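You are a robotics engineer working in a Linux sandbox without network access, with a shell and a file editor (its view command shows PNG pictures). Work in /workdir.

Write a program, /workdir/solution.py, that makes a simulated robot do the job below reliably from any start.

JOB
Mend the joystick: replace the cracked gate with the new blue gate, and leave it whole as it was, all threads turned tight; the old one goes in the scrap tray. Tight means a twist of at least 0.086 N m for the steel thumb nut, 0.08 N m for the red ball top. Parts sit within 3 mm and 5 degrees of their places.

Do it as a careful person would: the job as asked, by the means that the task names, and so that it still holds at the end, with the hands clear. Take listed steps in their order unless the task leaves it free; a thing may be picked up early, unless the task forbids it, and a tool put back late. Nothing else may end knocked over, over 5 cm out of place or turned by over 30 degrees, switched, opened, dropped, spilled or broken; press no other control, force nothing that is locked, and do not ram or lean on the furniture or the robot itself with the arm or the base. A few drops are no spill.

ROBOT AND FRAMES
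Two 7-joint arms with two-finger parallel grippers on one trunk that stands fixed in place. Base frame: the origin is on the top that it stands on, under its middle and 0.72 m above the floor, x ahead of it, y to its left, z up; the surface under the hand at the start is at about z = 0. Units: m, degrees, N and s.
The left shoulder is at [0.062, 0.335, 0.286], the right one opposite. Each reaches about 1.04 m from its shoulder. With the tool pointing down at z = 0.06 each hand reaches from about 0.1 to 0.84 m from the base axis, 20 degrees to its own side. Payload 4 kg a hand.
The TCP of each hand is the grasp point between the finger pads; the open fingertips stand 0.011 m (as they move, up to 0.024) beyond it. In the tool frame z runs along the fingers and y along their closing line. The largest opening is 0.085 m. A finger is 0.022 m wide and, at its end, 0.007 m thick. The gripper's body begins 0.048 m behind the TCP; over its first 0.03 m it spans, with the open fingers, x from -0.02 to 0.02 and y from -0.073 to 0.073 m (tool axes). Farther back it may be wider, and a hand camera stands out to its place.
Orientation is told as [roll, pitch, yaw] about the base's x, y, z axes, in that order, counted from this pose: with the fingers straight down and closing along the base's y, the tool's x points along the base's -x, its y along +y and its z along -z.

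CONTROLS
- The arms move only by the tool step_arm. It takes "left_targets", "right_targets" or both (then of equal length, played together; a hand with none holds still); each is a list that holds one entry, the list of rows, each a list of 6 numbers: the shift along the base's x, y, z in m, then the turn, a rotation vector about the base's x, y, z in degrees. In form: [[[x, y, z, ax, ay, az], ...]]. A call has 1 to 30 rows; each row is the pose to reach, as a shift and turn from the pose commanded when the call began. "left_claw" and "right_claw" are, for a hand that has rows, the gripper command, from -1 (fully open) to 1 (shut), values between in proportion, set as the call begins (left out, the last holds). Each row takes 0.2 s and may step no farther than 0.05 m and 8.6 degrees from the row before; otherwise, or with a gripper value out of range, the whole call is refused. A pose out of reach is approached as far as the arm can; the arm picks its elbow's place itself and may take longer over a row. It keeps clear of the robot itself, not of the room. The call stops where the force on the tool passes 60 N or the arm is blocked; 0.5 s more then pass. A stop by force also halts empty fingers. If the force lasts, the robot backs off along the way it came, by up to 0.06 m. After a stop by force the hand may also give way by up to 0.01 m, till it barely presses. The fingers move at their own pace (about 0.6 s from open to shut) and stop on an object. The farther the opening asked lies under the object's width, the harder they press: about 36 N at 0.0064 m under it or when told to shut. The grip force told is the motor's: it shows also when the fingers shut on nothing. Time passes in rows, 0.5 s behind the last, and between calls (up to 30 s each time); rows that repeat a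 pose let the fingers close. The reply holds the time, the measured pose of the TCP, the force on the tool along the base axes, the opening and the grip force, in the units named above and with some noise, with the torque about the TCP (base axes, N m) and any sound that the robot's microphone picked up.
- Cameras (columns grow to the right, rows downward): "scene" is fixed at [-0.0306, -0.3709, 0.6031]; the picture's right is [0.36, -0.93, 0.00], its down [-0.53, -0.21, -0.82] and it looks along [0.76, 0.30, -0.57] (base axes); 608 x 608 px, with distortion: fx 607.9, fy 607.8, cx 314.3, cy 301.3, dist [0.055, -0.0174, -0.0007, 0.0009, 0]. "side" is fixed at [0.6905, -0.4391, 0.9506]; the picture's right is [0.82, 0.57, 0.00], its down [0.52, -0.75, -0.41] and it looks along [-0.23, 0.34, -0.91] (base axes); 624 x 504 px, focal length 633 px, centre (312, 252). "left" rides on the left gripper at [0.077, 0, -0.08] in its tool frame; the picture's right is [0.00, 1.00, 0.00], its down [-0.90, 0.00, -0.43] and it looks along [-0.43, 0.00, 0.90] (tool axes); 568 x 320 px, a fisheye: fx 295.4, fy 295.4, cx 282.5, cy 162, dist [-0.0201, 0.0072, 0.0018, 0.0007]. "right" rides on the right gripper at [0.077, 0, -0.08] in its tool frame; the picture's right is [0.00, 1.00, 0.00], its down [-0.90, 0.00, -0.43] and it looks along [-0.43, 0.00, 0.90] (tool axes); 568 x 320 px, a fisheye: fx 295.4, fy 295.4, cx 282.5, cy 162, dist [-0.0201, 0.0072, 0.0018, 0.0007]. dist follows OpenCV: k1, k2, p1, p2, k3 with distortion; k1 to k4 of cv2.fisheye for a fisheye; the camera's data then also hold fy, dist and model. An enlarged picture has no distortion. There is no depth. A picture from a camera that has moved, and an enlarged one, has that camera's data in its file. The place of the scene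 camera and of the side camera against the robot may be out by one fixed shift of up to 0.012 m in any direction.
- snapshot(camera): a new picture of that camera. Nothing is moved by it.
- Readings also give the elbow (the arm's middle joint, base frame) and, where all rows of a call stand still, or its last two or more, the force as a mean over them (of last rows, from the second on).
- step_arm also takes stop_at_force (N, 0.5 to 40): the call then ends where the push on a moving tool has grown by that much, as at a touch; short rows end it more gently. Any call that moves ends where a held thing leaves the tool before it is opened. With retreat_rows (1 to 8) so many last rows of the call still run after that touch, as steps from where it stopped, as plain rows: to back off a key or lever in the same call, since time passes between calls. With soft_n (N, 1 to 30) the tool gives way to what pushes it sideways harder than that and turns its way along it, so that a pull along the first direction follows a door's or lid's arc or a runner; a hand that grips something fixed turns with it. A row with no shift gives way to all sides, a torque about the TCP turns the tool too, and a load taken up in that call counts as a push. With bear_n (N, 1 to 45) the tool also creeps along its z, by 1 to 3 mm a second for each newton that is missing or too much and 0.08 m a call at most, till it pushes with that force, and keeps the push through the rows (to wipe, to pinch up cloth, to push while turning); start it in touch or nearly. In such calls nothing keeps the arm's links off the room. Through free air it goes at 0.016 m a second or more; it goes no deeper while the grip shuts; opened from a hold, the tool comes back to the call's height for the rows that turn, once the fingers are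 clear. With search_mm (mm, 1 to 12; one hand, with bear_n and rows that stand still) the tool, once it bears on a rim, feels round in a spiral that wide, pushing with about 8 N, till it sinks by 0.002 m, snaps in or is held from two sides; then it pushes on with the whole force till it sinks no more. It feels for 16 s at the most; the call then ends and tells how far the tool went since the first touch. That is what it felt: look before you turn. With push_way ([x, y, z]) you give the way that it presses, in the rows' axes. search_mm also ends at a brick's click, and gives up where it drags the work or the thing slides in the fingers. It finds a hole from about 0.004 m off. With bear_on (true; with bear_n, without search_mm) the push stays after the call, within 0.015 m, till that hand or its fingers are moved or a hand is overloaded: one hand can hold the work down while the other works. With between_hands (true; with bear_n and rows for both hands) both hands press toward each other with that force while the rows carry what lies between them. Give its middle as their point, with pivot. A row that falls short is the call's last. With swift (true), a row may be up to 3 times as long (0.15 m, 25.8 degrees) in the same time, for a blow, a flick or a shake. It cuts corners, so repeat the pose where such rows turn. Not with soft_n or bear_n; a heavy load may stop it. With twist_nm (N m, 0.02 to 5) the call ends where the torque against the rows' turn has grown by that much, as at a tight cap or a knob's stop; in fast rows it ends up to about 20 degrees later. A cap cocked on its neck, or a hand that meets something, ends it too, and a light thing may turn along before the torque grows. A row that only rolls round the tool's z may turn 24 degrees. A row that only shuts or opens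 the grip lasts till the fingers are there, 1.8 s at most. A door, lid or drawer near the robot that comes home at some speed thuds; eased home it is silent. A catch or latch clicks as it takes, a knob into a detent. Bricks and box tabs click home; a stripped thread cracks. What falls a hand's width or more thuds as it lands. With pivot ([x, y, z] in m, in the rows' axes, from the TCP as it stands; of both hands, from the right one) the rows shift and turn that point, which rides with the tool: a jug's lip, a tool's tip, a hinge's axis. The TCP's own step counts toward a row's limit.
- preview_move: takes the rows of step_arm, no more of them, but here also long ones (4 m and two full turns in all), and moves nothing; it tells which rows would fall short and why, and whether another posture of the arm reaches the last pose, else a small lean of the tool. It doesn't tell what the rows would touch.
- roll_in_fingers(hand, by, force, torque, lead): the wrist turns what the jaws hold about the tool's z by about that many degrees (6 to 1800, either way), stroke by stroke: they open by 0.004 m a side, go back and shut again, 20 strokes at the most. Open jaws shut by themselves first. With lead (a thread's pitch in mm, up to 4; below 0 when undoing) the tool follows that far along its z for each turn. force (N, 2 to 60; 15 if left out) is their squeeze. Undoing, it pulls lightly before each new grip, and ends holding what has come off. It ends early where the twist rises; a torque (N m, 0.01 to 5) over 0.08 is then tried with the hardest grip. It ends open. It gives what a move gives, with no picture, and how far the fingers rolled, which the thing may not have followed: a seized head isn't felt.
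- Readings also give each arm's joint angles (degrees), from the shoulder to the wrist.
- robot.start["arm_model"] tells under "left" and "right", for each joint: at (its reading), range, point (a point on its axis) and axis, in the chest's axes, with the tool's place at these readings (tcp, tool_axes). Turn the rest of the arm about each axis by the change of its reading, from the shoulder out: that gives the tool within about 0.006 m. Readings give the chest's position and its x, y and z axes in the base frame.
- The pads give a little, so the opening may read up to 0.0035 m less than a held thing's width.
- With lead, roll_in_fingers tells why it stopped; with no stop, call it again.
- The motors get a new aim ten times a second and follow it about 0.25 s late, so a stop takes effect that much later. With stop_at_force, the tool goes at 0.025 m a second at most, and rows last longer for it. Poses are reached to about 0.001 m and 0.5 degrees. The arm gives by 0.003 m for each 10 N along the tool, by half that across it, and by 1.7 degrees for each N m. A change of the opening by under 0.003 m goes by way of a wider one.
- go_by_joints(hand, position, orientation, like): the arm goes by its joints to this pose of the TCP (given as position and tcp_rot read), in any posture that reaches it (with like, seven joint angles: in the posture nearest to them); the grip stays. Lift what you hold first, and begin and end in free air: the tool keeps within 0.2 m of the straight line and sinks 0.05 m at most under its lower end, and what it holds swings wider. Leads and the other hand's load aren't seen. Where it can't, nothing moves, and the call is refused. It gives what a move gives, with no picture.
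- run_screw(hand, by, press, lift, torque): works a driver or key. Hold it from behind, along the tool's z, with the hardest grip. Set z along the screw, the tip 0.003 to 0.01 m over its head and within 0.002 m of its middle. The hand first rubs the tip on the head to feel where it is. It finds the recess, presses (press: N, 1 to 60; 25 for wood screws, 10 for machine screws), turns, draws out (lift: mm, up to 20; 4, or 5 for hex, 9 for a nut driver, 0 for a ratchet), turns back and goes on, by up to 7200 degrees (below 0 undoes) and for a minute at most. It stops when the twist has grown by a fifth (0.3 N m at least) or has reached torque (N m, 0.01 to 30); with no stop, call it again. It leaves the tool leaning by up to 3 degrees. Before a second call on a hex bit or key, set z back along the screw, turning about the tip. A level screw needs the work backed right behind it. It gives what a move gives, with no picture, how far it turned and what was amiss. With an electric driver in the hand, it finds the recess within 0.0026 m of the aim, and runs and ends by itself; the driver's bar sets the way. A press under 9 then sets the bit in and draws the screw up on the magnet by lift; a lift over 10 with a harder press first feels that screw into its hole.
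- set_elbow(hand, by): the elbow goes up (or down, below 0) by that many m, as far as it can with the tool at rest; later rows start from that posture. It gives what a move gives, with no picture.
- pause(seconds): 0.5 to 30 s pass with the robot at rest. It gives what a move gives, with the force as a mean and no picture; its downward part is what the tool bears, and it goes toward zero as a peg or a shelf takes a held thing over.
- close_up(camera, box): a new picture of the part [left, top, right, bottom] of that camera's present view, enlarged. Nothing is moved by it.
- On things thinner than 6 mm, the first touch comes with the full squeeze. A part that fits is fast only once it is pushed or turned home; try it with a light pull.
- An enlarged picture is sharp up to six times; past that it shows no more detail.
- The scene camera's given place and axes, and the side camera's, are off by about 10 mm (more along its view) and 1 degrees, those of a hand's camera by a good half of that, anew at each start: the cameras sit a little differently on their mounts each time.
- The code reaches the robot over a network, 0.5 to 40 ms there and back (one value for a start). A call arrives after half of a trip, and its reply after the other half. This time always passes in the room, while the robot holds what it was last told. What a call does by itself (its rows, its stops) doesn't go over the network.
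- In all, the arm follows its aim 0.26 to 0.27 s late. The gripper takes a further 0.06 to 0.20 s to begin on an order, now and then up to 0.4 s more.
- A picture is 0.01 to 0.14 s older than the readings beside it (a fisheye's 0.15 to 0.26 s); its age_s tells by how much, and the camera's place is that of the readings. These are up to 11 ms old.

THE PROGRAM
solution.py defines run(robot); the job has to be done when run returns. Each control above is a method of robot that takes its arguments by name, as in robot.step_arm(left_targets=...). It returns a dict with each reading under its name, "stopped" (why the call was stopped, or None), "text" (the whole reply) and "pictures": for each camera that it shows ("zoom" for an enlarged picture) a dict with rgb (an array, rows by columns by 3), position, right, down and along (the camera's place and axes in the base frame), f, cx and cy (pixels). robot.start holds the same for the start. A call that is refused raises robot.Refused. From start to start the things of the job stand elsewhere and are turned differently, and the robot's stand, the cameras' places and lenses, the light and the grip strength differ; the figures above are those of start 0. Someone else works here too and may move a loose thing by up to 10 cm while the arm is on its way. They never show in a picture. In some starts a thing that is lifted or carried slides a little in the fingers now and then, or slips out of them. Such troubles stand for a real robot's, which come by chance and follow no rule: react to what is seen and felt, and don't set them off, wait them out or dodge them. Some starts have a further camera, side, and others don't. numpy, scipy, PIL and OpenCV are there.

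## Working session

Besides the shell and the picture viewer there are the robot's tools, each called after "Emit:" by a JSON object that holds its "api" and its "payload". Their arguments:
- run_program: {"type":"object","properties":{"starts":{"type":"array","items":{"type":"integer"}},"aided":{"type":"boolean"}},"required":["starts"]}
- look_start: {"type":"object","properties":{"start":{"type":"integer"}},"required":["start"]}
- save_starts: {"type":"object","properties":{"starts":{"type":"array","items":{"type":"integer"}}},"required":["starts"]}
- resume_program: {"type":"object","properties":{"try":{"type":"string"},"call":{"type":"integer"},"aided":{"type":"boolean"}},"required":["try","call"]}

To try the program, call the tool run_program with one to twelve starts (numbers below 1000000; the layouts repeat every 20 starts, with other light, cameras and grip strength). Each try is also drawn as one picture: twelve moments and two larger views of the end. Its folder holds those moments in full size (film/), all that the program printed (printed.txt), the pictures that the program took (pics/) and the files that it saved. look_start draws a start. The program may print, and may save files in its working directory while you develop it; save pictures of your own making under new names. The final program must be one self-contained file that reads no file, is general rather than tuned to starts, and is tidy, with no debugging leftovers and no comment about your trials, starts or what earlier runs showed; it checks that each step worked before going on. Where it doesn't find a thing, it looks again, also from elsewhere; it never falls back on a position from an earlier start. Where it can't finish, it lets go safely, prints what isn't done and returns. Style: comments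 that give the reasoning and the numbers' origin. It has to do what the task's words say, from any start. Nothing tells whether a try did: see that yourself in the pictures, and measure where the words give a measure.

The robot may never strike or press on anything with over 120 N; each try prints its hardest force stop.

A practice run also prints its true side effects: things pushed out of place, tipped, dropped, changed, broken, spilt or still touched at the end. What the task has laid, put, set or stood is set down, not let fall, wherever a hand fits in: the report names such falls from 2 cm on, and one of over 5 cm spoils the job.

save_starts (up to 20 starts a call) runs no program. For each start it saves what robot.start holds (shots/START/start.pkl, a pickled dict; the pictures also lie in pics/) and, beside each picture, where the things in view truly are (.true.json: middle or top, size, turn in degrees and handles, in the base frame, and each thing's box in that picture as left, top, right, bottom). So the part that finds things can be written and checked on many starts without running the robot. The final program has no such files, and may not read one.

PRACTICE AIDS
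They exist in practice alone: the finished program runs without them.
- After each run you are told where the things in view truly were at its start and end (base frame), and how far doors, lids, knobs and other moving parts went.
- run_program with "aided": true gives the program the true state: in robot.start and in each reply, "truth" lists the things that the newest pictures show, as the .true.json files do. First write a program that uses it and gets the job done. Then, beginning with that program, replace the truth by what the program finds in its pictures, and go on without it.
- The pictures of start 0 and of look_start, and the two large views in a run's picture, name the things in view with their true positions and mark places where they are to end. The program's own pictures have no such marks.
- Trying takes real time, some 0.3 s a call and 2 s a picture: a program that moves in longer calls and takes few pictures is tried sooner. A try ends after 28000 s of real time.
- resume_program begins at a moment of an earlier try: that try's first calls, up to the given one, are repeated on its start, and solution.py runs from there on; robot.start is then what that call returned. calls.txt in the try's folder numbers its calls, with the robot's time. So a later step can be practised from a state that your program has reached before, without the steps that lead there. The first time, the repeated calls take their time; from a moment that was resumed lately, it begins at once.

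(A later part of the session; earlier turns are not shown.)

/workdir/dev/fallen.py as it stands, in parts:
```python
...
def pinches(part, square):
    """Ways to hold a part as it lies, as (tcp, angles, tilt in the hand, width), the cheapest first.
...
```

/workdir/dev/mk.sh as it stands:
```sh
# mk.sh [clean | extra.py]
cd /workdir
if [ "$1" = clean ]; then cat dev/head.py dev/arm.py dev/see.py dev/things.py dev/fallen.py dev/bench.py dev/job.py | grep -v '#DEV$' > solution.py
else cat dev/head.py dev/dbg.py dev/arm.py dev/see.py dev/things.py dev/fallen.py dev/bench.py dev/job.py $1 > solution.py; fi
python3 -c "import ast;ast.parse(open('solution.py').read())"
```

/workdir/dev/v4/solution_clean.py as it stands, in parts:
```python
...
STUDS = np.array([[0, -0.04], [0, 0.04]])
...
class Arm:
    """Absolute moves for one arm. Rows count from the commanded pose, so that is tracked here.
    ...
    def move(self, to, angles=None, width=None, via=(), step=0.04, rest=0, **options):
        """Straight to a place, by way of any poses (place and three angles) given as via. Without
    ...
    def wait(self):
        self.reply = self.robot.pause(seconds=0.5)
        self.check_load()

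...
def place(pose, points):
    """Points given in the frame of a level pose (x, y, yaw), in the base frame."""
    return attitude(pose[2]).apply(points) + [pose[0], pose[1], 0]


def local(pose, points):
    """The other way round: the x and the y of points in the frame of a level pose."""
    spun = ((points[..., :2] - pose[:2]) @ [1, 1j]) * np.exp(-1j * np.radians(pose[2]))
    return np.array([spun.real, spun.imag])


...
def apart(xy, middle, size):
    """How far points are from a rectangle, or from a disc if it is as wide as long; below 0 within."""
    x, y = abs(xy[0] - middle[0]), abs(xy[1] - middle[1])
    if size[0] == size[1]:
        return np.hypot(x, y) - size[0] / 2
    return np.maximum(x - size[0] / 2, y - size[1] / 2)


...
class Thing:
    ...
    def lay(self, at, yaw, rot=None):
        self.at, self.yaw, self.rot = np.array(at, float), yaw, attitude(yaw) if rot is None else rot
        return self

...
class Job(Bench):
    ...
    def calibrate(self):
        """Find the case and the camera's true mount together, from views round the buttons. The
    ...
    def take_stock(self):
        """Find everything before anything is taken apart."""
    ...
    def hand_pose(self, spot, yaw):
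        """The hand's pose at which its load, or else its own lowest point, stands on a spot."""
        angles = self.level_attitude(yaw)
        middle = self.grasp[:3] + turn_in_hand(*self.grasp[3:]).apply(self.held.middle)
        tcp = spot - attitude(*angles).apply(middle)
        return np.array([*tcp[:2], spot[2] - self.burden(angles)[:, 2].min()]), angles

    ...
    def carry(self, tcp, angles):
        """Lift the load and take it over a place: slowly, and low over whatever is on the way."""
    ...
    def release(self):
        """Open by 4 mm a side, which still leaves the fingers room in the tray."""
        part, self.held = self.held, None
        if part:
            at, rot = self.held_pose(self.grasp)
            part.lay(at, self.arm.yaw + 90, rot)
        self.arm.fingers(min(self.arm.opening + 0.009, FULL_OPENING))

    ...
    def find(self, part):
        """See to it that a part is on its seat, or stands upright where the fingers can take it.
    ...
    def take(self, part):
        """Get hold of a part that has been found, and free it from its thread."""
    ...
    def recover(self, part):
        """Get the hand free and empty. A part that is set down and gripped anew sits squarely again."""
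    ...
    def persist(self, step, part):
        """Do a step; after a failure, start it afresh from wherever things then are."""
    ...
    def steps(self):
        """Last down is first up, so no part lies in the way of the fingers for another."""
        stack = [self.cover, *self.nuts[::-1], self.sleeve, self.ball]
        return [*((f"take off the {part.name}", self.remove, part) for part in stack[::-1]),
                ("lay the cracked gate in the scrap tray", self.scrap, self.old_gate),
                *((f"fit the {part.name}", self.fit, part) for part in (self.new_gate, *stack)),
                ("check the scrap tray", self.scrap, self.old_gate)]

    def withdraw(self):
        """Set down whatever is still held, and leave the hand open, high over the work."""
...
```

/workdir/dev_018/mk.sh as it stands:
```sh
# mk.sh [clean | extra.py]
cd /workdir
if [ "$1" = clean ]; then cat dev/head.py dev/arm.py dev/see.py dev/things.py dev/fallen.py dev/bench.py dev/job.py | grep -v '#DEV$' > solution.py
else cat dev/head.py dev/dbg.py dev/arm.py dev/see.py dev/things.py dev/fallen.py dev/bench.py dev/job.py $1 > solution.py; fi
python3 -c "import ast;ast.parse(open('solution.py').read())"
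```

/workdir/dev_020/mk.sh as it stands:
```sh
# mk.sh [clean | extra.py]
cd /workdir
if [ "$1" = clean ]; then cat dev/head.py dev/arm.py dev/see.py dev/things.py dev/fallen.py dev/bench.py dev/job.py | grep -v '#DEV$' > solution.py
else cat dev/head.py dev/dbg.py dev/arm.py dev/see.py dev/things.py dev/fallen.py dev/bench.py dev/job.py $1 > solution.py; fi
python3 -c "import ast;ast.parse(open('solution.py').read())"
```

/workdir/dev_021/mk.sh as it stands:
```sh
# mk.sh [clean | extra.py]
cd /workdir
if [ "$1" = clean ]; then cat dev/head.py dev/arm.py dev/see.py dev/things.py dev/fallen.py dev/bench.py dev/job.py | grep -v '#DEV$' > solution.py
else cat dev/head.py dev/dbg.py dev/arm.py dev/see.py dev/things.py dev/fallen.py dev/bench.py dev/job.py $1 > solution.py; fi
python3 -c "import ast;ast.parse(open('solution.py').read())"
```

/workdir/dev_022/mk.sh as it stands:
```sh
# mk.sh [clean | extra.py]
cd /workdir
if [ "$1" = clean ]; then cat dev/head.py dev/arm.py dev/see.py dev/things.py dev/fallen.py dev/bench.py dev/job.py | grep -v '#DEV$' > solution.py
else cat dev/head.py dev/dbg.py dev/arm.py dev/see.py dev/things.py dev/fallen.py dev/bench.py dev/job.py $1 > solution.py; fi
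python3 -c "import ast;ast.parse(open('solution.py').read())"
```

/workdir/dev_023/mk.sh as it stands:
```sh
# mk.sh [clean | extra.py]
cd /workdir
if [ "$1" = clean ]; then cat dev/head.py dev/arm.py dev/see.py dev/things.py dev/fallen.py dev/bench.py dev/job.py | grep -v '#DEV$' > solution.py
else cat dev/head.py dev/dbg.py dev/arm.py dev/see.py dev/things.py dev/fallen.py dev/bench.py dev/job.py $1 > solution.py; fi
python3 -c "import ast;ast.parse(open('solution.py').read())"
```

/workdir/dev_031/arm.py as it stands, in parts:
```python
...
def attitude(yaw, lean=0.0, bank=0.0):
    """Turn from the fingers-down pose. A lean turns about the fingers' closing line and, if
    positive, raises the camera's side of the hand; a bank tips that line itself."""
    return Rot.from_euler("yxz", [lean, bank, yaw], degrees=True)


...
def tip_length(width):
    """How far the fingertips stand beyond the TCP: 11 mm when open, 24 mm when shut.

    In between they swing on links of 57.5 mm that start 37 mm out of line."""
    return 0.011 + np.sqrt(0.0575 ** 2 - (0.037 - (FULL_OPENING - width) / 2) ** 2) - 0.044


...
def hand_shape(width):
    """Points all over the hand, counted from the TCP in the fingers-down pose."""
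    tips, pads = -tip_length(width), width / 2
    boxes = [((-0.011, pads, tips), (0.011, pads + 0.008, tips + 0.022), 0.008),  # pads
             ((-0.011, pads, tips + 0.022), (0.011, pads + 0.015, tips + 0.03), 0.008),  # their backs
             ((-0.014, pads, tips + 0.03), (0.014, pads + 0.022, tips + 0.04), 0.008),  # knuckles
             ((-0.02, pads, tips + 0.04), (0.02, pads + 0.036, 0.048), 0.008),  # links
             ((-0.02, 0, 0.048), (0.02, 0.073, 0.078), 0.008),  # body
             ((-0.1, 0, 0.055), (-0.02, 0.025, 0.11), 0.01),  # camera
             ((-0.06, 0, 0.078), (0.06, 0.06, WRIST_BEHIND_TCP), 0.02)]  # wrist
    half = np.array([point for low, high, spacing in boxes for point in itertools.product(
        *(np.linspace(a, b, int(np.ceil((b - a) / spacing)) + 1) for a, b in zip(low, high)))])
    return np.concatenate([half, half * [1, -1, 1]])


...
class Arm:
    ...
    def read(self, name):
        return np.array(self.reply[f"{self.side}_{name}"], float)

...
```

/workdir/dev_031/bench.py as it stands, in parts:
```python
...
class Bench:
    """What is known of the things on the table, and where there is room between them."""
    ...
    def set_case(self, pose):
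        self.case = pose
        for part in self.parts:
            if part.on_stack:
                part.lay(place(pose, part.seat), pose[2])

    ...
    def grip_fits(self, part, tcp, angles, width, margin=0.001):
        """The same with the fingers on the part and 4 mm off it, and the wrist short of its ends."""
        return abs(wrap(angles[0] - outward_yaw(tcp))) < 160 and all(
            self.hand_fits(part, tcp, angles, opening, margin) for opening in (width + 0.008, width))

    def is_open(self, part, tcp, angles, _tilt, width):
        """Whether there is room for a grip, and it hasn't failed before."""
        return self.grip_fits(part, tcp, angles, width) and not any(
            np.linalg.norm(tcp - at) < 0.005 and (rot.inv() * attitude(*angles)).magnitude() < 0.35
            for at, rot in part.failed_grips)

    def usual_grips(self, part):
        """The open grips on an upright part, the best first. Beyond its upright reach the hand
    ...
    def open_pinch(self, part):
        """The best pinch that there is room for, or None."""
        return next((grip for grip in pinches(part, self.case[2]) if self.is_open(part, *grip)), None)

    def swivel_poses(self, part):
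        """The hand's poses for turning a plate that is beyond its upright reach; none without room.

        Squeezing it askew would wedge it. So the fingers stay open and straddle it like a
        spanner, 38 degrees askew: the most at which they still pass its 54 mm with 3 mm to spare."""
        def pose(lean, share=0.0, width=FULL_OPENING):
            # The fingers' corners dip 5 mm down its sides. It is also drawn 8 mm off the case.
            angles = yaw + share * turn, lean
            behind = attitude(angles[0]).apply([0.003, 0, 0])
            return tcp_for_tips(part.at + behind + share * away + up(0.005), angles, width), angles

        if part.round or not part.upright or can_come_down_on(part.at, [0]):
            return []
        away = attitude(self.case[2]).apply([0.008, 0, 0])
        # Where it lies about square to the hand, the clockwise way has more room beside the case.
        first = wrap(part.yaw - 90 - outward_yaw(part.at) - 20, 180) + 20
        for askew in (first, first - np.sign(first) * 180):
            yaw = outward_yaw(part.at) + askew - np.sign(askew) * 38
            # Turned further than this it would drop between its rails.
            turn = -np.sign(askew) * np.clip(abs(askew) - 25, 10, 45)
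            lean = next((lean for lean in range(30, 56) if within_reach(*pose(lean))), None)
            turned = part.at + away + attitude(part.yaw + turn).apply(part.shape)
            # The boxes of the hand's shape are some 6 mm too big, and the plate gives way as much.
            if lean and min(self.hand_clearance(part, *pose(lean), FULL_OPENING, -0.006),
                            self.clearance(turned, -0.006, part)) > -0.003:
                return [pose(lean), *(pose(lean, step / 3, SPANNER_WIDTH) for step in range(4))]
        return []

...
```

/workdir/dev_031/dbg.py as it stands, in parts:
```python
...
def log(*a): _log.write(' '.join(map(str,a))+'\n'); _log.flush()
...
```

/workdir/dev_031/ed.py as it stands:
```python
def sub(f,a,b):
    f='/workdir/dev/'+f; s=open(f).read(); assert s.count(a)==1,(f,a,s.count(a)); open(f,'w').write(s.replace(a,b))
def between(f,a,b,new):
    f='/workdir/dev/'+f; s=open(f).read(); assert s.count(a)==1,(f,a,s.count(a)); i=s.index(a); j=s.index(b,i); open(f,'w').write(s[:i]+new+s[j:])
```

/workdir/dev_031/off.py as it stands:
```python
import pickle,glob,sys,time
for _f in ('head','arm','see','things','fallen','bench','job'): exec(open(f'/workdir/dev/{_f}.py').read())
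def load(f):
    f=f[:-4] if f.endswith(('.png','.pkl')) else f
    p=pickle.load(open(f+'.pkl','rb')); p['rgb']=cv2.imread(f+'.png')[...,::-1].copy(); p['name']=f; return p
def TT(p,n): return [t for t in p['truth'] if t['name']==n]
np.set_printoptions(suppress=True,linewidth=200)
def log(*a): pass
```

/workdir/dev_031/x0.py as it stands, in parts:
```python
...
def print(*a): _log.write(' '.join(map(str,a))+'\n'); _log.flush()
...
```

```bash
cd /workdir; grep -v "^  pic\|SEARCH" runs/032_start413/log.txt | cut -c1-260 | grep -A8 "FALLEN"; grep "true cracked" runs/032_start413/log.txt
```

```text
FALLEN cracked gate [ 560. -195.   45.] | 0.88 [ 561.3 -194.8   50.2] t10 1 | 0.87 [ 561.3 -194.7   50.5] t9 1 | 0.88 [ 561.3 -194.6   50.1] t9 1 | 0.88 [ 561.4 -194.6   50.2] t10 1 | 0.88 [ 561.4 -194.6   50.1] t10 1
SWIVEL [] []
PINCH cracked gate [ 561.1 -193.    67.6] [-12.   8.  -6.] 0 0.054
  t=585.0 19x[16.5, 15.7, -60.0]/124 w64.0  -> [563.3, -191.2, 155.1] [-5.5, 8.6, -12.6] F=[-0.4, 0.2, 0.3] Tz=0.01 o=64.8 g=0.0 j7=122.1 j[-60, 44, 88] 
  t=588.5 15x[0.0, 0.0, -72.7]  {'stop_at_force': 4} -> [563.9, -191.1, 82.7] [-5.6, 8.5, -12.8] F=[0.7, 0.6, -0.3] Tz=0.0 o=64.8 g=0.0 j7=119.3 j[-58, 48, 80] 
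  t=589.7 3x[-2.4, -1.0, -14.8]  {'stop_at_force': 4} -> [563.1, -191.6, 76.7] [-5.4, 8.6, -12.8] F=[0.5, -1.1, 1.7] Tz=0.01 o=64.8 g=0.6 j7=119.2 j[-58, 48, 79] stopped in row 3 FORCE
!! TROUBLE the fingers met something over the cracked gate
  t=590.6 1x[0.0, 0.0, 0.0] w73.8  -> [561.9, -193.7, 75.4] [-5.7, 8.6, -12.8] F=[-0.15, -1.61, -0.68] Tz=0.02 o=72.9 g=0.0 j7=119.1 j[-58, 48, 79] 
        true clear gate cover1 [0.432, -0.294, 0.01] 2.0 0
--
FALLEN cracked gate [ 560. -195.   45.] | 0.85 [ 561.2 -194.3   51. ] t9 1 | 0.84 [ 561.2 -194.4   50.7] t9 1 | 0.85 [ 561.2 -194.3   50.8] t10 1 | 0.85 [ 561.2 -194.3   50.8] t10 1 | 0.85 [ 561.2 -194.4   50.8] t10 1
SWIVEL [] []
PINCH cracked gate [ 555.2 -192.1   69.4] [-12.   9.  -3.] 0 0.054
  t=646.6 26x[15.3, -0.2, -59.8]/178 w64.0  -> [557.2, -192.4, 155.6] [-2.3, 9.0, -12.3] F=[0.5, 0.3, 0.0] Tz=-0.02 o=64.3 g=0.1 j7=120.7 j[-66, 45, 86] 
  t=650.1 15x[0.0, 0.0, -70.8]  {'stop_at_force': 4} -> [557.0, -192.0, 84.3] [-2.4, 9.0, -12.5] F=[-0.4, 0.2, -0.1] Tz=0.02 o=64.3 g=0.0 j7=118.6 j[-62, 49, 78] 
  t=651.5 3x[-2.3, -0.2, -14.8]  {'stop_at_force': 4} -> [557.0, -192.8, 75.4] [-2.2, 9.0, -12.5] F=[1.6, -0.3, 0.8] Tz=-0.01 o=64.3 g=0.1 j7=118.5 j[-61, 49, 77] stopped in row 3 FORCE
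!! TROUBLE the fingers met something over the cracked gate
  t=652.4 1x[0.0, 0.0, 0.0] w73.3  -> [556.1, -192.7, 74.5] [-2.5, 9.0, -12.5] F=[-0.43, -1.83, -0.77] Tz=0.0 o=72.7 g=0.0 j7=118.3 j[-61, 49, 77] 
  t=654.0 5x[0.0, 0.0, 20.0]  {'stop_at_force': 6} -> [556.3, -191.7, 95.2] [-2.2, 8.9, -12.5] F=[-0.6, 1.4, -0.2] Tz=-0.01 o=73.4 g=0.1 j7=119.0 j[-62, 48, 79] 
--
FALLEN cracked gate [ 560. -194.   46.] | 0.86 [ 560.9 -194.5   50.1] t8 1 | 0.86 [ 560.9 -194.5   50.1] t8 1 | 0.85 [ 561.2 -194.5   50.3] t9 1 | 0.85 [ 561.2 -194.5   50.3] t9 1 | 0.85 [ 561.  -194.5   50.3] t9 1
SWIVEL [] []
PINCH cracked gate [ 555.6 -191.9   69.4] [168. -15.   4.] -8 0.054
  t=704.3 9x[17.2, 7.7, -60.0]/45 w64.0  -> [560.5, -191.8, 155.3] [4.5, -14.9, 167.2] F=[-0.5, 0.0, 0.4] Tz=0.0 o=64.4 g=0.0 j7=-36.0 j[-22, 13, 84] 
  t=707.8 15x[0.0, 0.0, -71.1]  {'stop_at_force': 4} -> [559.4, -192.5, 83.6] [4.6, -14.8, 167.3] F=[-0.1, -0.5, 0.2] Tz=0.03 o=64.4 g=0.0 j7=-36.2 j[-21, 14, 75] 
  t=709.0 3x[-4.0, -0.3, -14.4]  {'stop_at_force': 4} -> [558.0, -192.0, 76.9] [4.5, -14.8, 167.3] F=[-0.3, -0.8, 0.9] Tz=-0.03 o=64.4 g=0.1 j7=-36.2 j[-21, 14, 74] stopped in row 3 FORCE
!! TROUBLE the fingers met something over the cracked gate
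  t=710.0 1x[0.0, 0.0, 0.0] w73.4  -> [557.3, -193.4, 76.2] [4.9, -14.9, 167.1] F=[-0.14, -1.84, -0.64] Tz=0.01 o=73.0 g=0.1 j7=-36.4 j[-20, 14, 74] 
  t=711.5 5x[0.0, 0.0, 20.0]  {'stop_at_force': 6} -> [558.3, -191.9, 97.0] [4.7, -14.9, 167.2] F=[-0.6, -0.2, 0.0] Tz=0.02 o=73.0 g=0.1 j7=-36.1 j[-21, 13, 76] 
        true cracked gate1 [0.562, -0.195, 0.049] 78.0 8
        true cracked gate1 [0.562, -0.195, 0.05] 78.0 8
        true cracked gate1 [0.562, -0.195, 0.049] 78.0 8
```

```bash
cd /workdir; python3 - <<'E'
exec(open('dev/ed.py').read())
sub('arm.py','''    """Points all over the hand, counted from the TCP in the fingers-down pose."""''',
'''    """Points all over the hand, counted from the TCP in the fingers-down pose. On the pads they
    are so close that no stud fits between them."""''')
sub('arm.py','(0.011, pads + 0.008, tips + 0.022), 0.008),  # pads','(0.011, pads + 0.008, tips + 0.022), 0.0042),  # pads')
sub('bench.py','''    def is_open(self, part, tcp, angles, _tilt, width):''','''    def is_open(self, part, tcp, angles, _tilt, width, margin=0.001):''')
sub('bench.py','''        return self.grip_fits(part, tcp, angles, width) and not any(''','''        return self.grip_fits(part, tcp, angles, width, margin) and not any(''')
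between('bench.py','''        """The best pinch that there is room for, or None."""''','''
    def swivel_poses''','''        """The best pinch that there is room for, or None. After a miss, the roomy ones come first."""
        margins = (0.003, 0.002, 0.001) if part.failed_grips else (0.001,)
        return next((grip for margin, grip in itertools.product(margins, pinches(part, self.case[2]))
                     if self.is_open(part, *grip, margin)), None)
''')
E
cat > dev/t34.py <<'E'
exec(open('dev/off.py').read())
s=pickle.load(open('dev/s413.pk','rb')); j=Bench(); j.set_case(s['case'])
for t in [j.board,j.tray,*j.parts]:
    at,yaw,q=s['bench'][t.name]; t.lay(at,yaw,Rot.from_quat(q)); t.on_stack=False
g=j.old_gate
def gap(p):
    w=p[3]+0.01; tips=-tip_length(w); P=np.mgrid[-.011:.011:23j,w/2:w/2+.008:9j,tips:tips+.022:12j].reshape(3,-1).T; P=np.vstack([P,P*[1,-1,1]])
    P=p[0]+attitude(*p[1]).apply(P); L=local(j.case,P[P[:,2]<0.065]).T; W=local(j.case,P[P[:,2]<0.051])
    return np.round([min(np.linalg.norm(L-s,axis=1).min(initial=1) for s in STUDS)*1000-2.5,-apart(W,(0,0),(0.11,0.124)).max(initial=-1)*1000],1)
def show(g):
    g.failed_grips=[]; out=''
    for k in range(3):
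        t0=time.time(); u=j.usual_grips(g); p=u[0] if u else j.open_pinch(g)
        if not p: out+=' | none'; break
        out+=f" | {'U' if u else 'P'} {np.round(local(j.case,p[0])*1000)} {np.round(p[1])} gap {gap(p)} {time.time()-t0:.0f}s"; g.failed_grips.append((p[0],attitude(*p[1])))
    return out
for at,yaw,q in s['seen']:
    g.lay(at,yaw,Rot.from_quat(q)); print(show(g))
rng=np.random.default_rng(0)
for part in (g,j.cover):
  for yaw,z in ((90,.037),(88,.037),(92,.037),(75,.05),(60,.05),(55,.05),(110,.05),(40,.064),(20,.064)):
    o=rng.uniform(-.004,.004,2); part.lay(place(j.case,[*o,z]),j.case[2]+yaw); print(part.name,yaw,np.round(o*1000),show(part))
  part.lay([.416,-.161,.011],2)
E
python3 dev/t34.py
```

```text
 | P [ 26. -12.] [-12.   0.  -6.] gap [3.8 7.7] 0s | P [ 29. -12.] [168.   0.   6.] gap [6.8 4.8] 0s | P [-29.   5.] [-12.  15.  -6.] gap [ 6.3 20.5] 0s
 | P [-24.   3.] [-12.  15.  -3.] gap [ 1.7 23.1] 0s | P [-27.   4.] [168. -15.   3.] gap [ 4.2 22.9] 0s | P [ 29. -13.] [-12.   0.  -3.] gap [6.8 4.9] 0s
 | P [-24.   3.] [-12.  15.  -4.] gap [ 1.5 21.1] 0s | P [-27.   4.] [168. -15.   4.] gap [ 4.  20.6] 0s | P [ 29. -13.] [-12.   0.  -4.] gap [6.6 5.1] 0s
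cracked gate 90 [ 1. -2.]  | P [16. -2.] [-176.    0.    0.] gap [ 2.6 20.2] 0s | P [22. -2.] [-176.    0.    0.] gap [ 8.6 20.2] 0s | P [-20.  -2.] [-176.    0.    0.] gap [ 6.4 20.2] 0s
cracked gate 88 [-4. -4.]  | P [-19.  -3.] [-178.    0.    0.] gap [ 4.8 18.3] 0s | P [-25.  -3.] [-178.    0.    0.] gap [10.3 18. ] 0s | P [20. -5.] [-178.    0.    0.] gap [ 5.6 16.9] 0s
cracked gate 92 [3. 3.]  | P [17.  4.] [-174.    0.    0.] gap [ 2.7 17.8] 0s | P [23.  4.] [-174.    0.    0.] gap [ 8.7 17.6] 0s | P [-21.   2.] [-174.    0.    0.] gap [ 7.  19.2] 0s
cracked gate 75 [1. 2.]  | P [27. -5.] [-11.   0.   0.] gap [   3.5 1000. ] 0s | P [-28.  10.] [-11.   0.   0.] gap [   5.8 1000. ] 0s | P [30. -6.] [169.   0.   0.] gap [   6.5 1000. ] 0s
cracked gate 60 [0. 3.]  | U [0. 3.] [-26.   0.   0.] gap [   5.1 1000. ] 0s | U [0. 3.] [154.   0.   0.] gap [   5.1 1000. ] 0s | P [6. 0.] [-26.  15.   0.] gap [   3.8 1000. ] 0s
cracked gate 55 [ 3. -4.]  | U [ 3. -4.] [-31.   0.   0.] gap [   5.2 1000. ] 0s | U [ 3. -4.] [149.   0.   0.] gap [   5.2 1000. ] 0s | P [-2. -1.] [-31.   0.   0.] gap [   7.8 1000. ] 0s
cracked gate 110 [ 3. -4.]  | P [31.  7.] [-156.    0.    0.] gap [   4.5 1000. ] 0s | P [-28. -15.] [-156.    0.    0.] gap [   4.4 1000. ] 0s | P [37.  9.] [-156.    0.    0.] gap [  10.4 1000. ] 0s
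cracked gate 40 [ 2. -3.]  | U [ 2. -3.] [-46.   0.   0.] gap [ 997.5 1000. ] 0s | U [ 2. -3.] [134.   0.   0.] gap [ 997.5 1000. ] 0s | P [-2.  2.] [-46.   0.   0.] gap [ 997.5 1000. ] 0s
cracked gate 20 [3. 0.]  | U [3. 0.] [-66.   0.   0.] gap [ 997.5 1000. ] 0s | U [3. 0.] [114.   0.   0.] gap [ 997.5 1000. ] 0s | P [1. 6.] [-66.   0.   0.] gap [ 997.5 1000. ] 0s
gate cover 90 [-2. -1.]  | P [-17.  -1.] [-176.    0.    0.] gap [ 3.1 19.4] 0s | P [19. -1.] [-176.    0.    0.] gap [ 5.9 19.4] 0s | P [-23.  -1.] [-176.    0.    0.] gap [ 9.1 19.4] 0s
gate cover 88 [-4. -3.]  | P [-19.  -2.] [-178.    0.    0.] gap [ 3.9 17.2] 0s | P [-25.  -2.] [-178.    0.    0.] gap [ 9.8 17.4] 0s | P [20. -4.] [-178.    0.    0.] gap [ 5.4 15.8] 0s
gate cover 92 [1. 1.]  | P [19.  2.] [-174.    0.    0.] gap [ 4.5 17.8] 0s | P [-20.   0.] [-174.    0.    0.] gap [ 4.7 19.2] 0s | P [25.  2.] [-174.    0.    0.] gap [10.5 17.2] 0s
gate cover 75 [ 1. -1.]  | P [27. -8.] [-11.   0.   0.] gap [   4.3 1000. ] 0s | P [-28.   7.] [-11.   0.   0.] gap [   5. 1000.] 0s | P [30. -9.] [169.   0.   0.] gap [   7.3 1000. ] 0s
gate cover 60 [4. 4.]  | U [4. 4.] [-26.   0.   0.] gap [   5. 1000.] 0s | U [4. 4.] [154.   0.   0.] gap [   5. 1000.] 0s | P [8. 2.] [154. -25.   0.] gap [   3.8 1000. ] 0s
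gate cover 55 [1. 1.]  | U [1. 1.] [-31.   0.   0.] gap [   8.9 1000. ] 0s | U [1. 1.] [149.   0.   0.] gap [   8.9 1000. ] 0s | P [-4.  5.] [-31. -15.   0.] gap [   6.3 1000. ] 0s
gate cover 110 [ 2. -1.]  | P [30.  9.] [-156.    0.    0.] gap [   3.9 1000. ] 0s | P [-30. -12.] [-156.    0.    0.] gap [   4.7 1000. ] 0s | P [35. 11.] [-156.    0.    0.] gap [   9.9 1000. ] 0s
gate cover 40 [-3.  2.]  | U [-3.  2.] [-46.   0.   0.] gap [ 997.5 1000. ] 0s | U [-3.  2.] [134.   0.   0.] gap [ 997.5 1000. ] 0s | P [-7.  6.] [-46.   0.   0.] gap [ 997.5 1000. ] 0s
gate cover 20 [ 0. -2.]  | U [ 0. -2.] [-66.   0.   0.] gap [ 997.5 1000. ] 0s | U [ 0. -2.] [114.   0.   0.] gap [ 997.5 1000. ] 0s | P [-2.  4.] [-66.   0.   0.] gap [ 997.5 1000. ] 0s
```

```bash
cd /workdir; sh dev/mk.sh dev/e11.py
```

```text
(no output)
```

Emit:
{"api": "resume_program", "payload": {"try": "031_start413", "call": 245, "aided": true}}

```text
start 413: the program ran to its end; ended at 686 s after 54 calls; force stops 0; side effects: none; picture: runs/033_start413/film.png
truly, at the start (base frame, m): joystick case middle [0.634, -0.185, 0.05], turned 4.0 degrees; blue gate middle [0.855, -0.122, 0.02], turned 2.0 degrees; clear gate cover middle [0.566, -0.19, 0.05], turned 4.0 degrees; white dust sleeve middle [0.566, -0.19, 0.067], turned 4.0 degrees; steel thumb nut middle [0.568, -0.23, 0.059], turned 4.0 degrees; steel thumb nut middle [0.563, -0.15, 0.059], turned 4.0 degrees; red ball top middle [0.566, -0.19, 0.099], turned 4.0 degrees; cracked gate middle [0.566, -0.19, 0.042], turned 4.0 degrees; scrap top [0.416, -0.161, 0.011], turned 2.0 degrees; leaflet middle [0.602, 0.148, 0.133], turned -18.0 degrees; scrap tray middle [0.416, -0.161, 0.02], turned 2.0 degrees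; orange t-shirt middle [0.181, 0.008, 0.028]; joystick repair board middle [0.643, -0.192, 0.008], turned 2.0 degrees
truly, at the end (base frame, m): joystick case middle [0.633, -0.185, 0.05], turned 4.0 degrees; blue gate middle [0.855, -0.122, 0.02], turned 2.0 degrees; clear gate cover middle [0.432, -0.295, 0.01], turned 2.0 degrees; white dust sleeve middle [0.533, -0.305, 0.021], turned 2.0 degrees; steel thumb nut middle [0.658, -0.299, 0.013], turned 19.0 degrees; steel thumb nut middle [0.543, -0.075, 0.013], turned -162.0 degrees; red ball top middle [0.592, -0.301, 0.023], turned -4.0 degrees; cracked gate middle [0.417, -0.16, 0.016], turned 2.0 degrees; scrap top [0.417, -0.161, 0.011], turned 2.0 degrees; joystick repair board middle [0.642, -0.191, 0.008], turned 2.0 degrees; scrap tray middle [0.417, -0.161, 0.02], turned 2.0 degrees; leaflet middle [0.602, 0.148, 0.133], turned -18.0 degrees
OK
```

```bash
cd /workdir; grep -v "^  pic\|SEARCH\|true [^c]" runs/033_start413/log.txt | cut -c1-230 | sed -n '/FALLEN/,$p'; cat dev/sum.sh; cat dev/e5.py dev/e6.py
```

```text
FALLEN cracked gate [ 560. -195.   45.] | 0.87 [ 561.4 -194.2   50.3] t7 1 | 0.87 [ 561.4 -194.2   50.3] t8 1 | 0.87 [ 561.4 -194.2   50.3] t8 1 | 0.87 [ 561.3 -194.2   50.4] t8 1 | 0.87 [ 561.4 -194.2   50.3] t8 1
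SWIVEL [] []
PINCH cracked gate [ 541.3 -189.4   71.6] [-12.  15.  -1.] 8 0.054
  t=581.7 18x[-2.0, 17.7, -60.0]/123 w64.0  -> [544.6, -189.6, 155.5] [-0.6, 15.2, -12.6] F=[0.5, 1.5, 0.2] Tz=0.0 o=64.6 g=0.0 j7=123.8 j[-64, 40, 89] 
  t=585.1 14x[0.0, 0.0, -68.9]  {'stop_at_force': 4} -> [544.6, -189.9, 85.9] [-0.7, 15.3, -12.7] F=[0.2, 0.0, 0.1] Tz=0.01 o=64.6 g=0.0 j7=122.7 j[-61, 43, 81] 
  t=586.2 3x[-3.9, 0.5, -14.5]  {'stop_at_force': 4} -> [541.2, -190.3, 71.4] [-0.7, 15.2, -12.7] F=[-0.4, 0.0, 0.3] Tz=-0.02 o=64.6 g=0.0 j7=121.6 j[-62, 44, 80] 
  t=587.7 1x[0.0, 0.0, 0.0] w0.0  -> [541.2, -190.2, 71.5] [-0.6, 15.2, -12.7] F=[-0.25, 0.1, 0.2] Tz=0.01 o=53.9 g=26.6 j7=121.6 j[-62, 44, 80] 
SPOT cracked gate [-0.215 -0.094] 0.0
  t=591.2 13x[0.0, 0.0, 60.7]  {'stop_at_force': 6} -> [540.2, -189.8, 133.1] [-0.6, 15.2, -12.7] F=[0.8, -0.7, 0.6] Tz=0.0 o=53.9 g=26.3 j7=122.9 j[-64, 41, 86] 
        true cracked gate1 [0.561, -0.195, 0.111] 78.0 8
  t=596.2 21x[-9.2, -6.8, -4.9]/131  {'stop_at_force': 8} -> [531.4, -196.3, 127.6] [0.2, 7.7, -143.4] F=[0.2, -0.6, -0.5] Tz=-0.03 o=53.9 g=26.6 j7=3.1 j[-30, 22, 43] 
        true cracked gate1 [0.512, -0.21, 0.107] -53.0 3
  t=605.9 21x[-101.1, -74.6, -79.0]/56  {'stop_at_force': 8} -> [430.8, -271.2, 47.8] [0.4, 8.0, -87.3] F=[-1.3, 0.3, -0.2] Tz=0.01 o=53.9 g=26.7 j7=49.1 j[-45, 42, 33] 
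        true cracked gate1 [0.432, -0.295, 0.027] 3.0 3
  t=606.6 1x[0.0, 0.0, -2.9]  {'stop_at_force': 4} -> [430.5, -270.8, 45.3] [0.4, 7.9, -87.4] F=[0.3, 0.6, -0.1] Tz=0.0 o=53.9 g=26.2 j7=48.7 j[-45, 42, 33] 
        true cracked gate1 [0.432, -0.294, 0.024] 3.0 3
  t=608.1 9x[0.0, 0.0, -18.0]  {'stop_at_force': 3} -> [430.5, -271.3, 41.5] [0.4, 7.9, -87.4] F=[-0.1, 0.1, 0.6] Tz=-0.03 o=53.9 g=26.7 j7=48.4 j[-44, 42, 32] stopped in row 4 FORCE
        true cracked gate1 [0.432, -0.295, 0.021] 3.0 3
PUT cracked gate [ 431.7 -294.3   18.1]
  t=609.0 1x[0.0, 0.0, 0.0] w62.9  -> [430.6, -271.3, 41.4] [0.5, 7.9, -87.4] F=[0.13, -0.14, -0.21] Tz=0.03 o=63.3 g=0.1 j7=48.3 j[-44, 42, 32] 
        true cracked gate1 [0.431, -0.295, 0.018] 2.0 0
  t=610.4 4x[0.0, 0.0, 20.0]  {'stop_at_force': 6} -> [430.0, -271.4, 62.0] [0.5, 7.9, -87.5] F=[0.9, -0.1, 0.9] Tz=-0.02 o=63.3 g=0.1 j7=50.4 j[-47, 40, 35] 
  t=611.7 3x[0.0, 0.0, 93.5]   -> [429.7, -272.6, 155.4] [0.3, 7.8, -87.5] F=[-0.5, -0.3, -0.3] Tz=-0.02 o=63.3 g=0.0 j7=59.1 j[-60, 28, 50] 
  t=613.0 4x[15.5, 18.4, 60.0]/23 w85.3  -> [445.8, -252.3, 217.1] [0.3, 0.1, -109.7] F=[-0.1, 0.2, 0.5] Tz=-0.02 o=85.0 g=0.0 j7=36.2 j[-52, 23, 63] 
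  t=619.4 24x[-28.7, -84.4, -2.0]/180 w85.3  -> [418.1, -336.6, 214.2] [0.1, 0.0, 70.7] F=[-0.3, 0.1, 0.0] Tz=0.01 o=85.0 g=0.1 j7=-111.5 j[-12, 3, 57] 
  t=624.1 15x[-3.3, 48.5, 0.7]/92 w85.3  -> [414.3, -288.6, 213.9] [0.3, 20.2, 160.7] F=[0.3, -0.7, -0.1] Tz=0.05 o=85.0 g=0.0 j7=-55.1 j[-24, 24, 36] 
FALLEN cracked gate [ 432. -294.   13.] | 0.89 [ 431.  -294.6   19.5] t0 1 | 0.89 [ 431.  -294.6   19.5] t0 1 | 0.89 [ 431.  -294.6   19.5] t0 1 | 0.89 [ 431.  -294.6   19.5] t0 1 | 0.89 [ 430.9 -294.5   19.8] t0 1
== take cracked gate
  t=652.9 18x[16.7, -6.6, -59.7]/113 w64.0  -> [430.4, -294.9, 153.8] [0.3, 0.0, -87.6] F=[-0.4, -0.5, -0.3] Tz=0.01 o=63.8 g=0.1 j7=60.7 j[-47, 26, 50] 
  t=657.7 21x[0.0, 0.0, -104.8]  {'stop_at_force': 4} -> [429.9, -294.5, 48.9] [0.3, 0.0, -87.5] F=[0.2, -0.5, -0.1] Tz=0.0 o=63.8 g=0.0 j7=49.4 j[-34, 39, 33] 
  t=659.0 4x[0.0, 0.0, -15.0]  {'stop_at_force': 4} -> [429.9, -294.4, 33.6] [0.3, 0.0, -87.5] F=[0.5, 0.4, 0.3] Tz=-0.04 o=63.8 g=0.0 j7=47.6 j[-32, 41, 31] 
  t=660.7 1x[0.0, 0.0, 0.0] w0.0  -> [430.3, -294.8, 33.9] [0.4, 0.0, -87.5] F=[-0.01, 0.05, 0.31] Tz=0.0 o=53.7 g=26.6 j7=47.6 j[-32, 41, 31] 
        true cracked gate1 [0.431, -0.295, 0.018] 3.0 0
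GRASP cracked gate True [ -0.15   0.   -20.9    0.     0.     0.  ] [0.58 0.12 0.06 0.05 0.16 0.  ] 0.95
  t=663.0 3x[0.0, 0.0, 11.1]  {'stop_at_force': 6} -> [431.0, -294.0, 45.5] [0.4, 0.0, -87.5] F=[-0.1, -0.2, -0.4] Tz=-0.02 o=53.7 g=27.2 j7=48.9 j[-33, 40, 33] 
        true cracked gate1 [0.431, -0.294, 0.029] 3.0 0
  t=670.6 14x[-15.3, 135.6, -1.9]/0  {'stop_at_force': 8} -> [416.0, -159.6, 41.7] [0.2, 0.3, -87.6] F=[0.0, -0.8, -0.9] Tz=0.0 o=53.7 g=27.0 j7=32.1 j[-32, 37, 34] 
        true cracked gate1 [0.416, -0.16, 0.026] 2.0 0
  t=671.3 1x[-0.1, 0.1, -2.5]  {'stop_at_force': 4} -> [415.4, -159.0, 39.7] [0.2, 0.3, -87.6] F=[-0.2, 0.6, -0.8] Tz=-0.02 o=53.7 g=26.7 j7=31.8 j[-31, 37, 34] 
        true cracked gate1 [0.415, -0.16, 0.024] 2.0 0
  t=673.1 9x[0.0, 0.0, -18.0]  {'stop_at_force': 3} -> [416.7, -159.2, 32.1] [0.3, 0.2, -87.6] F=[-0.1, 0.4, 0.8] Tz=0.02 o=53.7 g=26.8 j7=31.2 j[-30, 38, 33] stopped in row 6 FORCE
        true cracked gate1 [0.417, -0.16, 0.016] 2.0 0
PUT cracked gate [ 416.9 -159.5   11.3]
  t=674.6 1x[0.0, 0.0, 0.0] w62.7  -> [416.7, -159.2, 32.1] [0.3, 0.2, -87.6] F=[-0.02, -0.18, 0.24] Tz=-0.01 o=63.2 g=0.1 j7=31.2 j[-30, 38, 33] 
  t=676.0 4x[0.0, 0.0, 20.0]  {'stop_at_force': 6} -> [415.6, -158.5, 51.5] [0.3, 0.2, -87.6] F=[0.1, 0.0, -0.1] Tz=0.01 o=63.2 g=0.0 j7=32.8 j[-33, 36, 36] 
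  t=677.1 3x[0.0, 0.0, 102.9]   -> [417.2, -157.8, 155.5] [0.4, 0.2, -87.6] F=[-1.1, -0.4, -0.7] Tz=0.01 o=63.2 g=0.1 j7=42.6 j[-42, 25, 52] 
  t=678.5 4x[-13.5, 28.0, 0.0]/23 w85.3  -> [402.9, -130.3, 155.2] [0.4, 0.1, -64.2] F=[0.4, 0.0, 0.3] Tz=0.04 o=85.3 g=0.1 j7=57.6 j[-48, 29, 53] 
  t=680.9 1x[1.2, -2.2, -0.1]/0 w85.3  -> [404.1, -133.1, 155.3] [0.4, 0.2, -64.4] F=[-0.3, 0.3, 0.6] Tz=0.0 o=85.3 g=0.1 j7=57.8 j[-48, 29, 53] 
  t=683.6 1x[0.0, 0.0, 0.0] w85.3  -> [404.2, -132.9, 155.2] [0.4, 0.2, -64.4] F=[0.03, 0.09, 0.26] Tz=0.03 o=85.3 g=0.1 j7=57.8 j[-48, 29, 53] 
  t=685.8 8x[195.8, -37.1, 225.0]/32   -> [600.8, -169.5, 379.4] [0.2, 20.1, -89.9] F=[0.5, -0.7, 0.5] Tz=0.04 o=85.3 g=0.1 j7=65.3 j[-50, 12, 92] 
#!/bin/sh
# sum.sh run-dir : the story of the slips
python3 - "$@" <<'P'
import sys,re
N={'ball':'red ball','dust':'white dust','first':'steel','second':'steel','gate':'clear','cracked':'cracked','blue':'blue'}
for d in sys.argv[1:]:
    print('####',d); L=open(d+'/log.txt').read().split('\n'); T={}; last=None; cur=None; nf=0; pic=''; seen={}
    for l in L:
        if l.startswith('        true'):
            k=l.split('[')[0].strip()[5:]; T[k]=l.split(k)[1].strip(); seen[k]=1
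        if l.startswith('  pic'): pic=l.split()[1][:4]
        if re.match('INJECT|!! TROUBLE|PINCH|DRAG|FALLEN|BORE',l):
            l=l.replace('np.float64','')
            if l.startswith('FALLEN'):
                nf+=1
                if nf>2: continue
                key=N[l.split()[1]]; tr=[v for k,v in T.items() if k.startswith(key)]
                l='   '+pic+' '+re.sub(r' +',' ','|'.join(l.split('|')[:3]))[7:]+'  TRUE '+' '.join(tr)
            else: nf=0
            if l.startswith('!!') and 'injected' in l: continue
            key=re.sub(r'[-0-9. ]','',l)
            print(l[:210])
P


# ---- experiment: injected slips along real carries
import os as _os
_plan={'left':None,'done':{}}
_P=0.55
_play,_carry,_release=Arm.play,Job.carry,Job.release
def _iplay(self,rows,width=None,**o):
    if self.load and _plan['left'] is not None and 'stop_at_force' in o and width is None:
        rows=np.array(rows,float); cum=np.linalg.norm(np.diff(np.vstack([np.zeros(3),rows[:,:3]]),axis=0),axis=1).cumsum()
        if cum[-1]>_plan['left']:
            k=max(1,int(np.searchsorted(cum,_plan['left']))); _plan['left']=None
            _play(self,rows[:k],None,**o); job=_plan['job']
            log('INJECT',job.held.name,'case',np.round(local(job.case,job.held_at)*1000),'z',round(job.held_at[2]*1000))
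            _play(self,[np.zeros(6)],min(self.opening+0.02,FULL_OPENING)); self.wait(); self.wait()
            self.adopt_measured(); raise Unfinished('it slipped (injected)')
        _plan['left']-=cum[-1]
    return _play(self,rows,width,**o)
def _icarry(self,tcp,angles):
    import inspect
    if 'rng' not in _plan: _plan['rng']=np.random.default_rng(int(abs(self.mount[0])*1e9))
    rng=_plan['rng']; step=[f.function for f in inspect.stack() if f.function in('remove','fit','scrap')]
    key=(self.held.name,tuple(step)); _plan['job']=self
    if step and key not in _plan['done']:
        _plan['done'][key]=1
        if rng.random()<_P: _plan['left']=rng.uniform(0.003,np.linalg.norm((tcp-self.arm.aim)[:2])+0.11)
    return _carry(self,tcp,angles)
def _irelease(self):
    _plan['left']=None; return _release(self)
Arm.play,Job.carry,Job.release=_iplay,_icarry,_irelease


# ---- experiment: the blue gate slips on the first part of its way
_play,_route=Arm.play,Job.route
_plan={'row':None}
def _iplay(self,rows,width=None,**o):
    if self.load and _plan['row'] is not None and o.get('stop_at_force')==8:
        rows=np.array(rows,float)
        if len(rows)>=_plan['row']:
            k=_plan['row']; _plan['row']=None
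            _play(self,rows[:k],None,**o); job=_plan['job']
            log('INJECT',job.held.name,k,'case',np.round(local(job.case,job.held_at)*1000),'z',round(job.held_at[2]*1000))
            _play(self,[np.zeros(6)],min(self.opening+0.02,FULL_OPENING)); self.wait(); self.wait()
            self.adopt_measured(); raise Unfinished('it slipped (injected)')
        _plan['row']-=len(rows)
    return _play(self,rows,width,**o)
Arm.play=_iplay
def run(robot):
    left = Arm(robot, "left")
    for stop in ([*left.aim[:2], 0.4], [0.36, 0.3, 0.42]):
        with suppress(Unfinished): left.move(stop)
    job=Job(robot); _plan['job']=job; job.calibrate(); job.take_stock()
    rng=np.random.default_rng(int(abs(job.mount[0])*1e9)); first=[1]
    def step(part):
        job.find(part); job.take(part)
        if first:
            first.pop(); _plan['row']=int(rng.integers(4,16)); parts=job.parts
            def route(self,b,e):
                self.parts=[part]; p=_route(self,b,e); self.parts=parts; return p[:20]
            Job.route=route
            try: job.carry(*job.hand_pose(place(job.case,[0,0,0.07]),job.case[2]))
            finally: Job.route=_route
        job.put_aside(part)
    try: job.persist(step,job.new_gate); print('OK')
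    except Unfinished as e: print('FAILED',e)
    job.withdraw()
```

```bash
cd /workdir; cat > dev/e12.py <<'E'


# ---- experiment: plates slip while they turn over the shaft; no truth is used
def run(robot):
    left = Arm(robot, "left")
    for stop in ([*left.aim[:2], 0.4], [0.36, 0.3, 0.42]):
        with suppress(Unfinished): left.move(stop)
    job=Job(robot); job.calibrate(); job.take_stock(); arm=job.arm
    rng=np.random.default_rng(int(abs(job.mount[0])*1e9))
    def drop(p):
        job.find(p); job.take(p)
        off=rng.uniform(0.0,0.006)*np.exp(1j*rng.uniform(0,6.28)); turn=rng.choice([-1,-1,1])*rng.uniform(25,100)
        job.carry(*job.hand_pose(place(job.case,[off.real,off.imag,0.07]),job.case[2]+turn))
        log('INJECT',p.name,np.round(local(job.case,job.held_at)*1000),round(turn)); job.release(); arm.wait(); arm.wait(); job.recover(p); print('dropped',p.name,round(turn))
    try:
        for _,step,p in job.steps()[:4]: job.persist(step,p)
        for i in range(2): job.persist(drop,job.cover)
        job.persist(job.remove,job.cover)
        for i in range(2): job.persist(drop,job.old_gate)
        job.persist(job.scrap,job.old_gate); print('OK')
    except Unfinished as e: print('FAILED',e)
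    job.withdraw()
E
sh dev/mk.sh dev/e12.py
```

```text
(no output)
```

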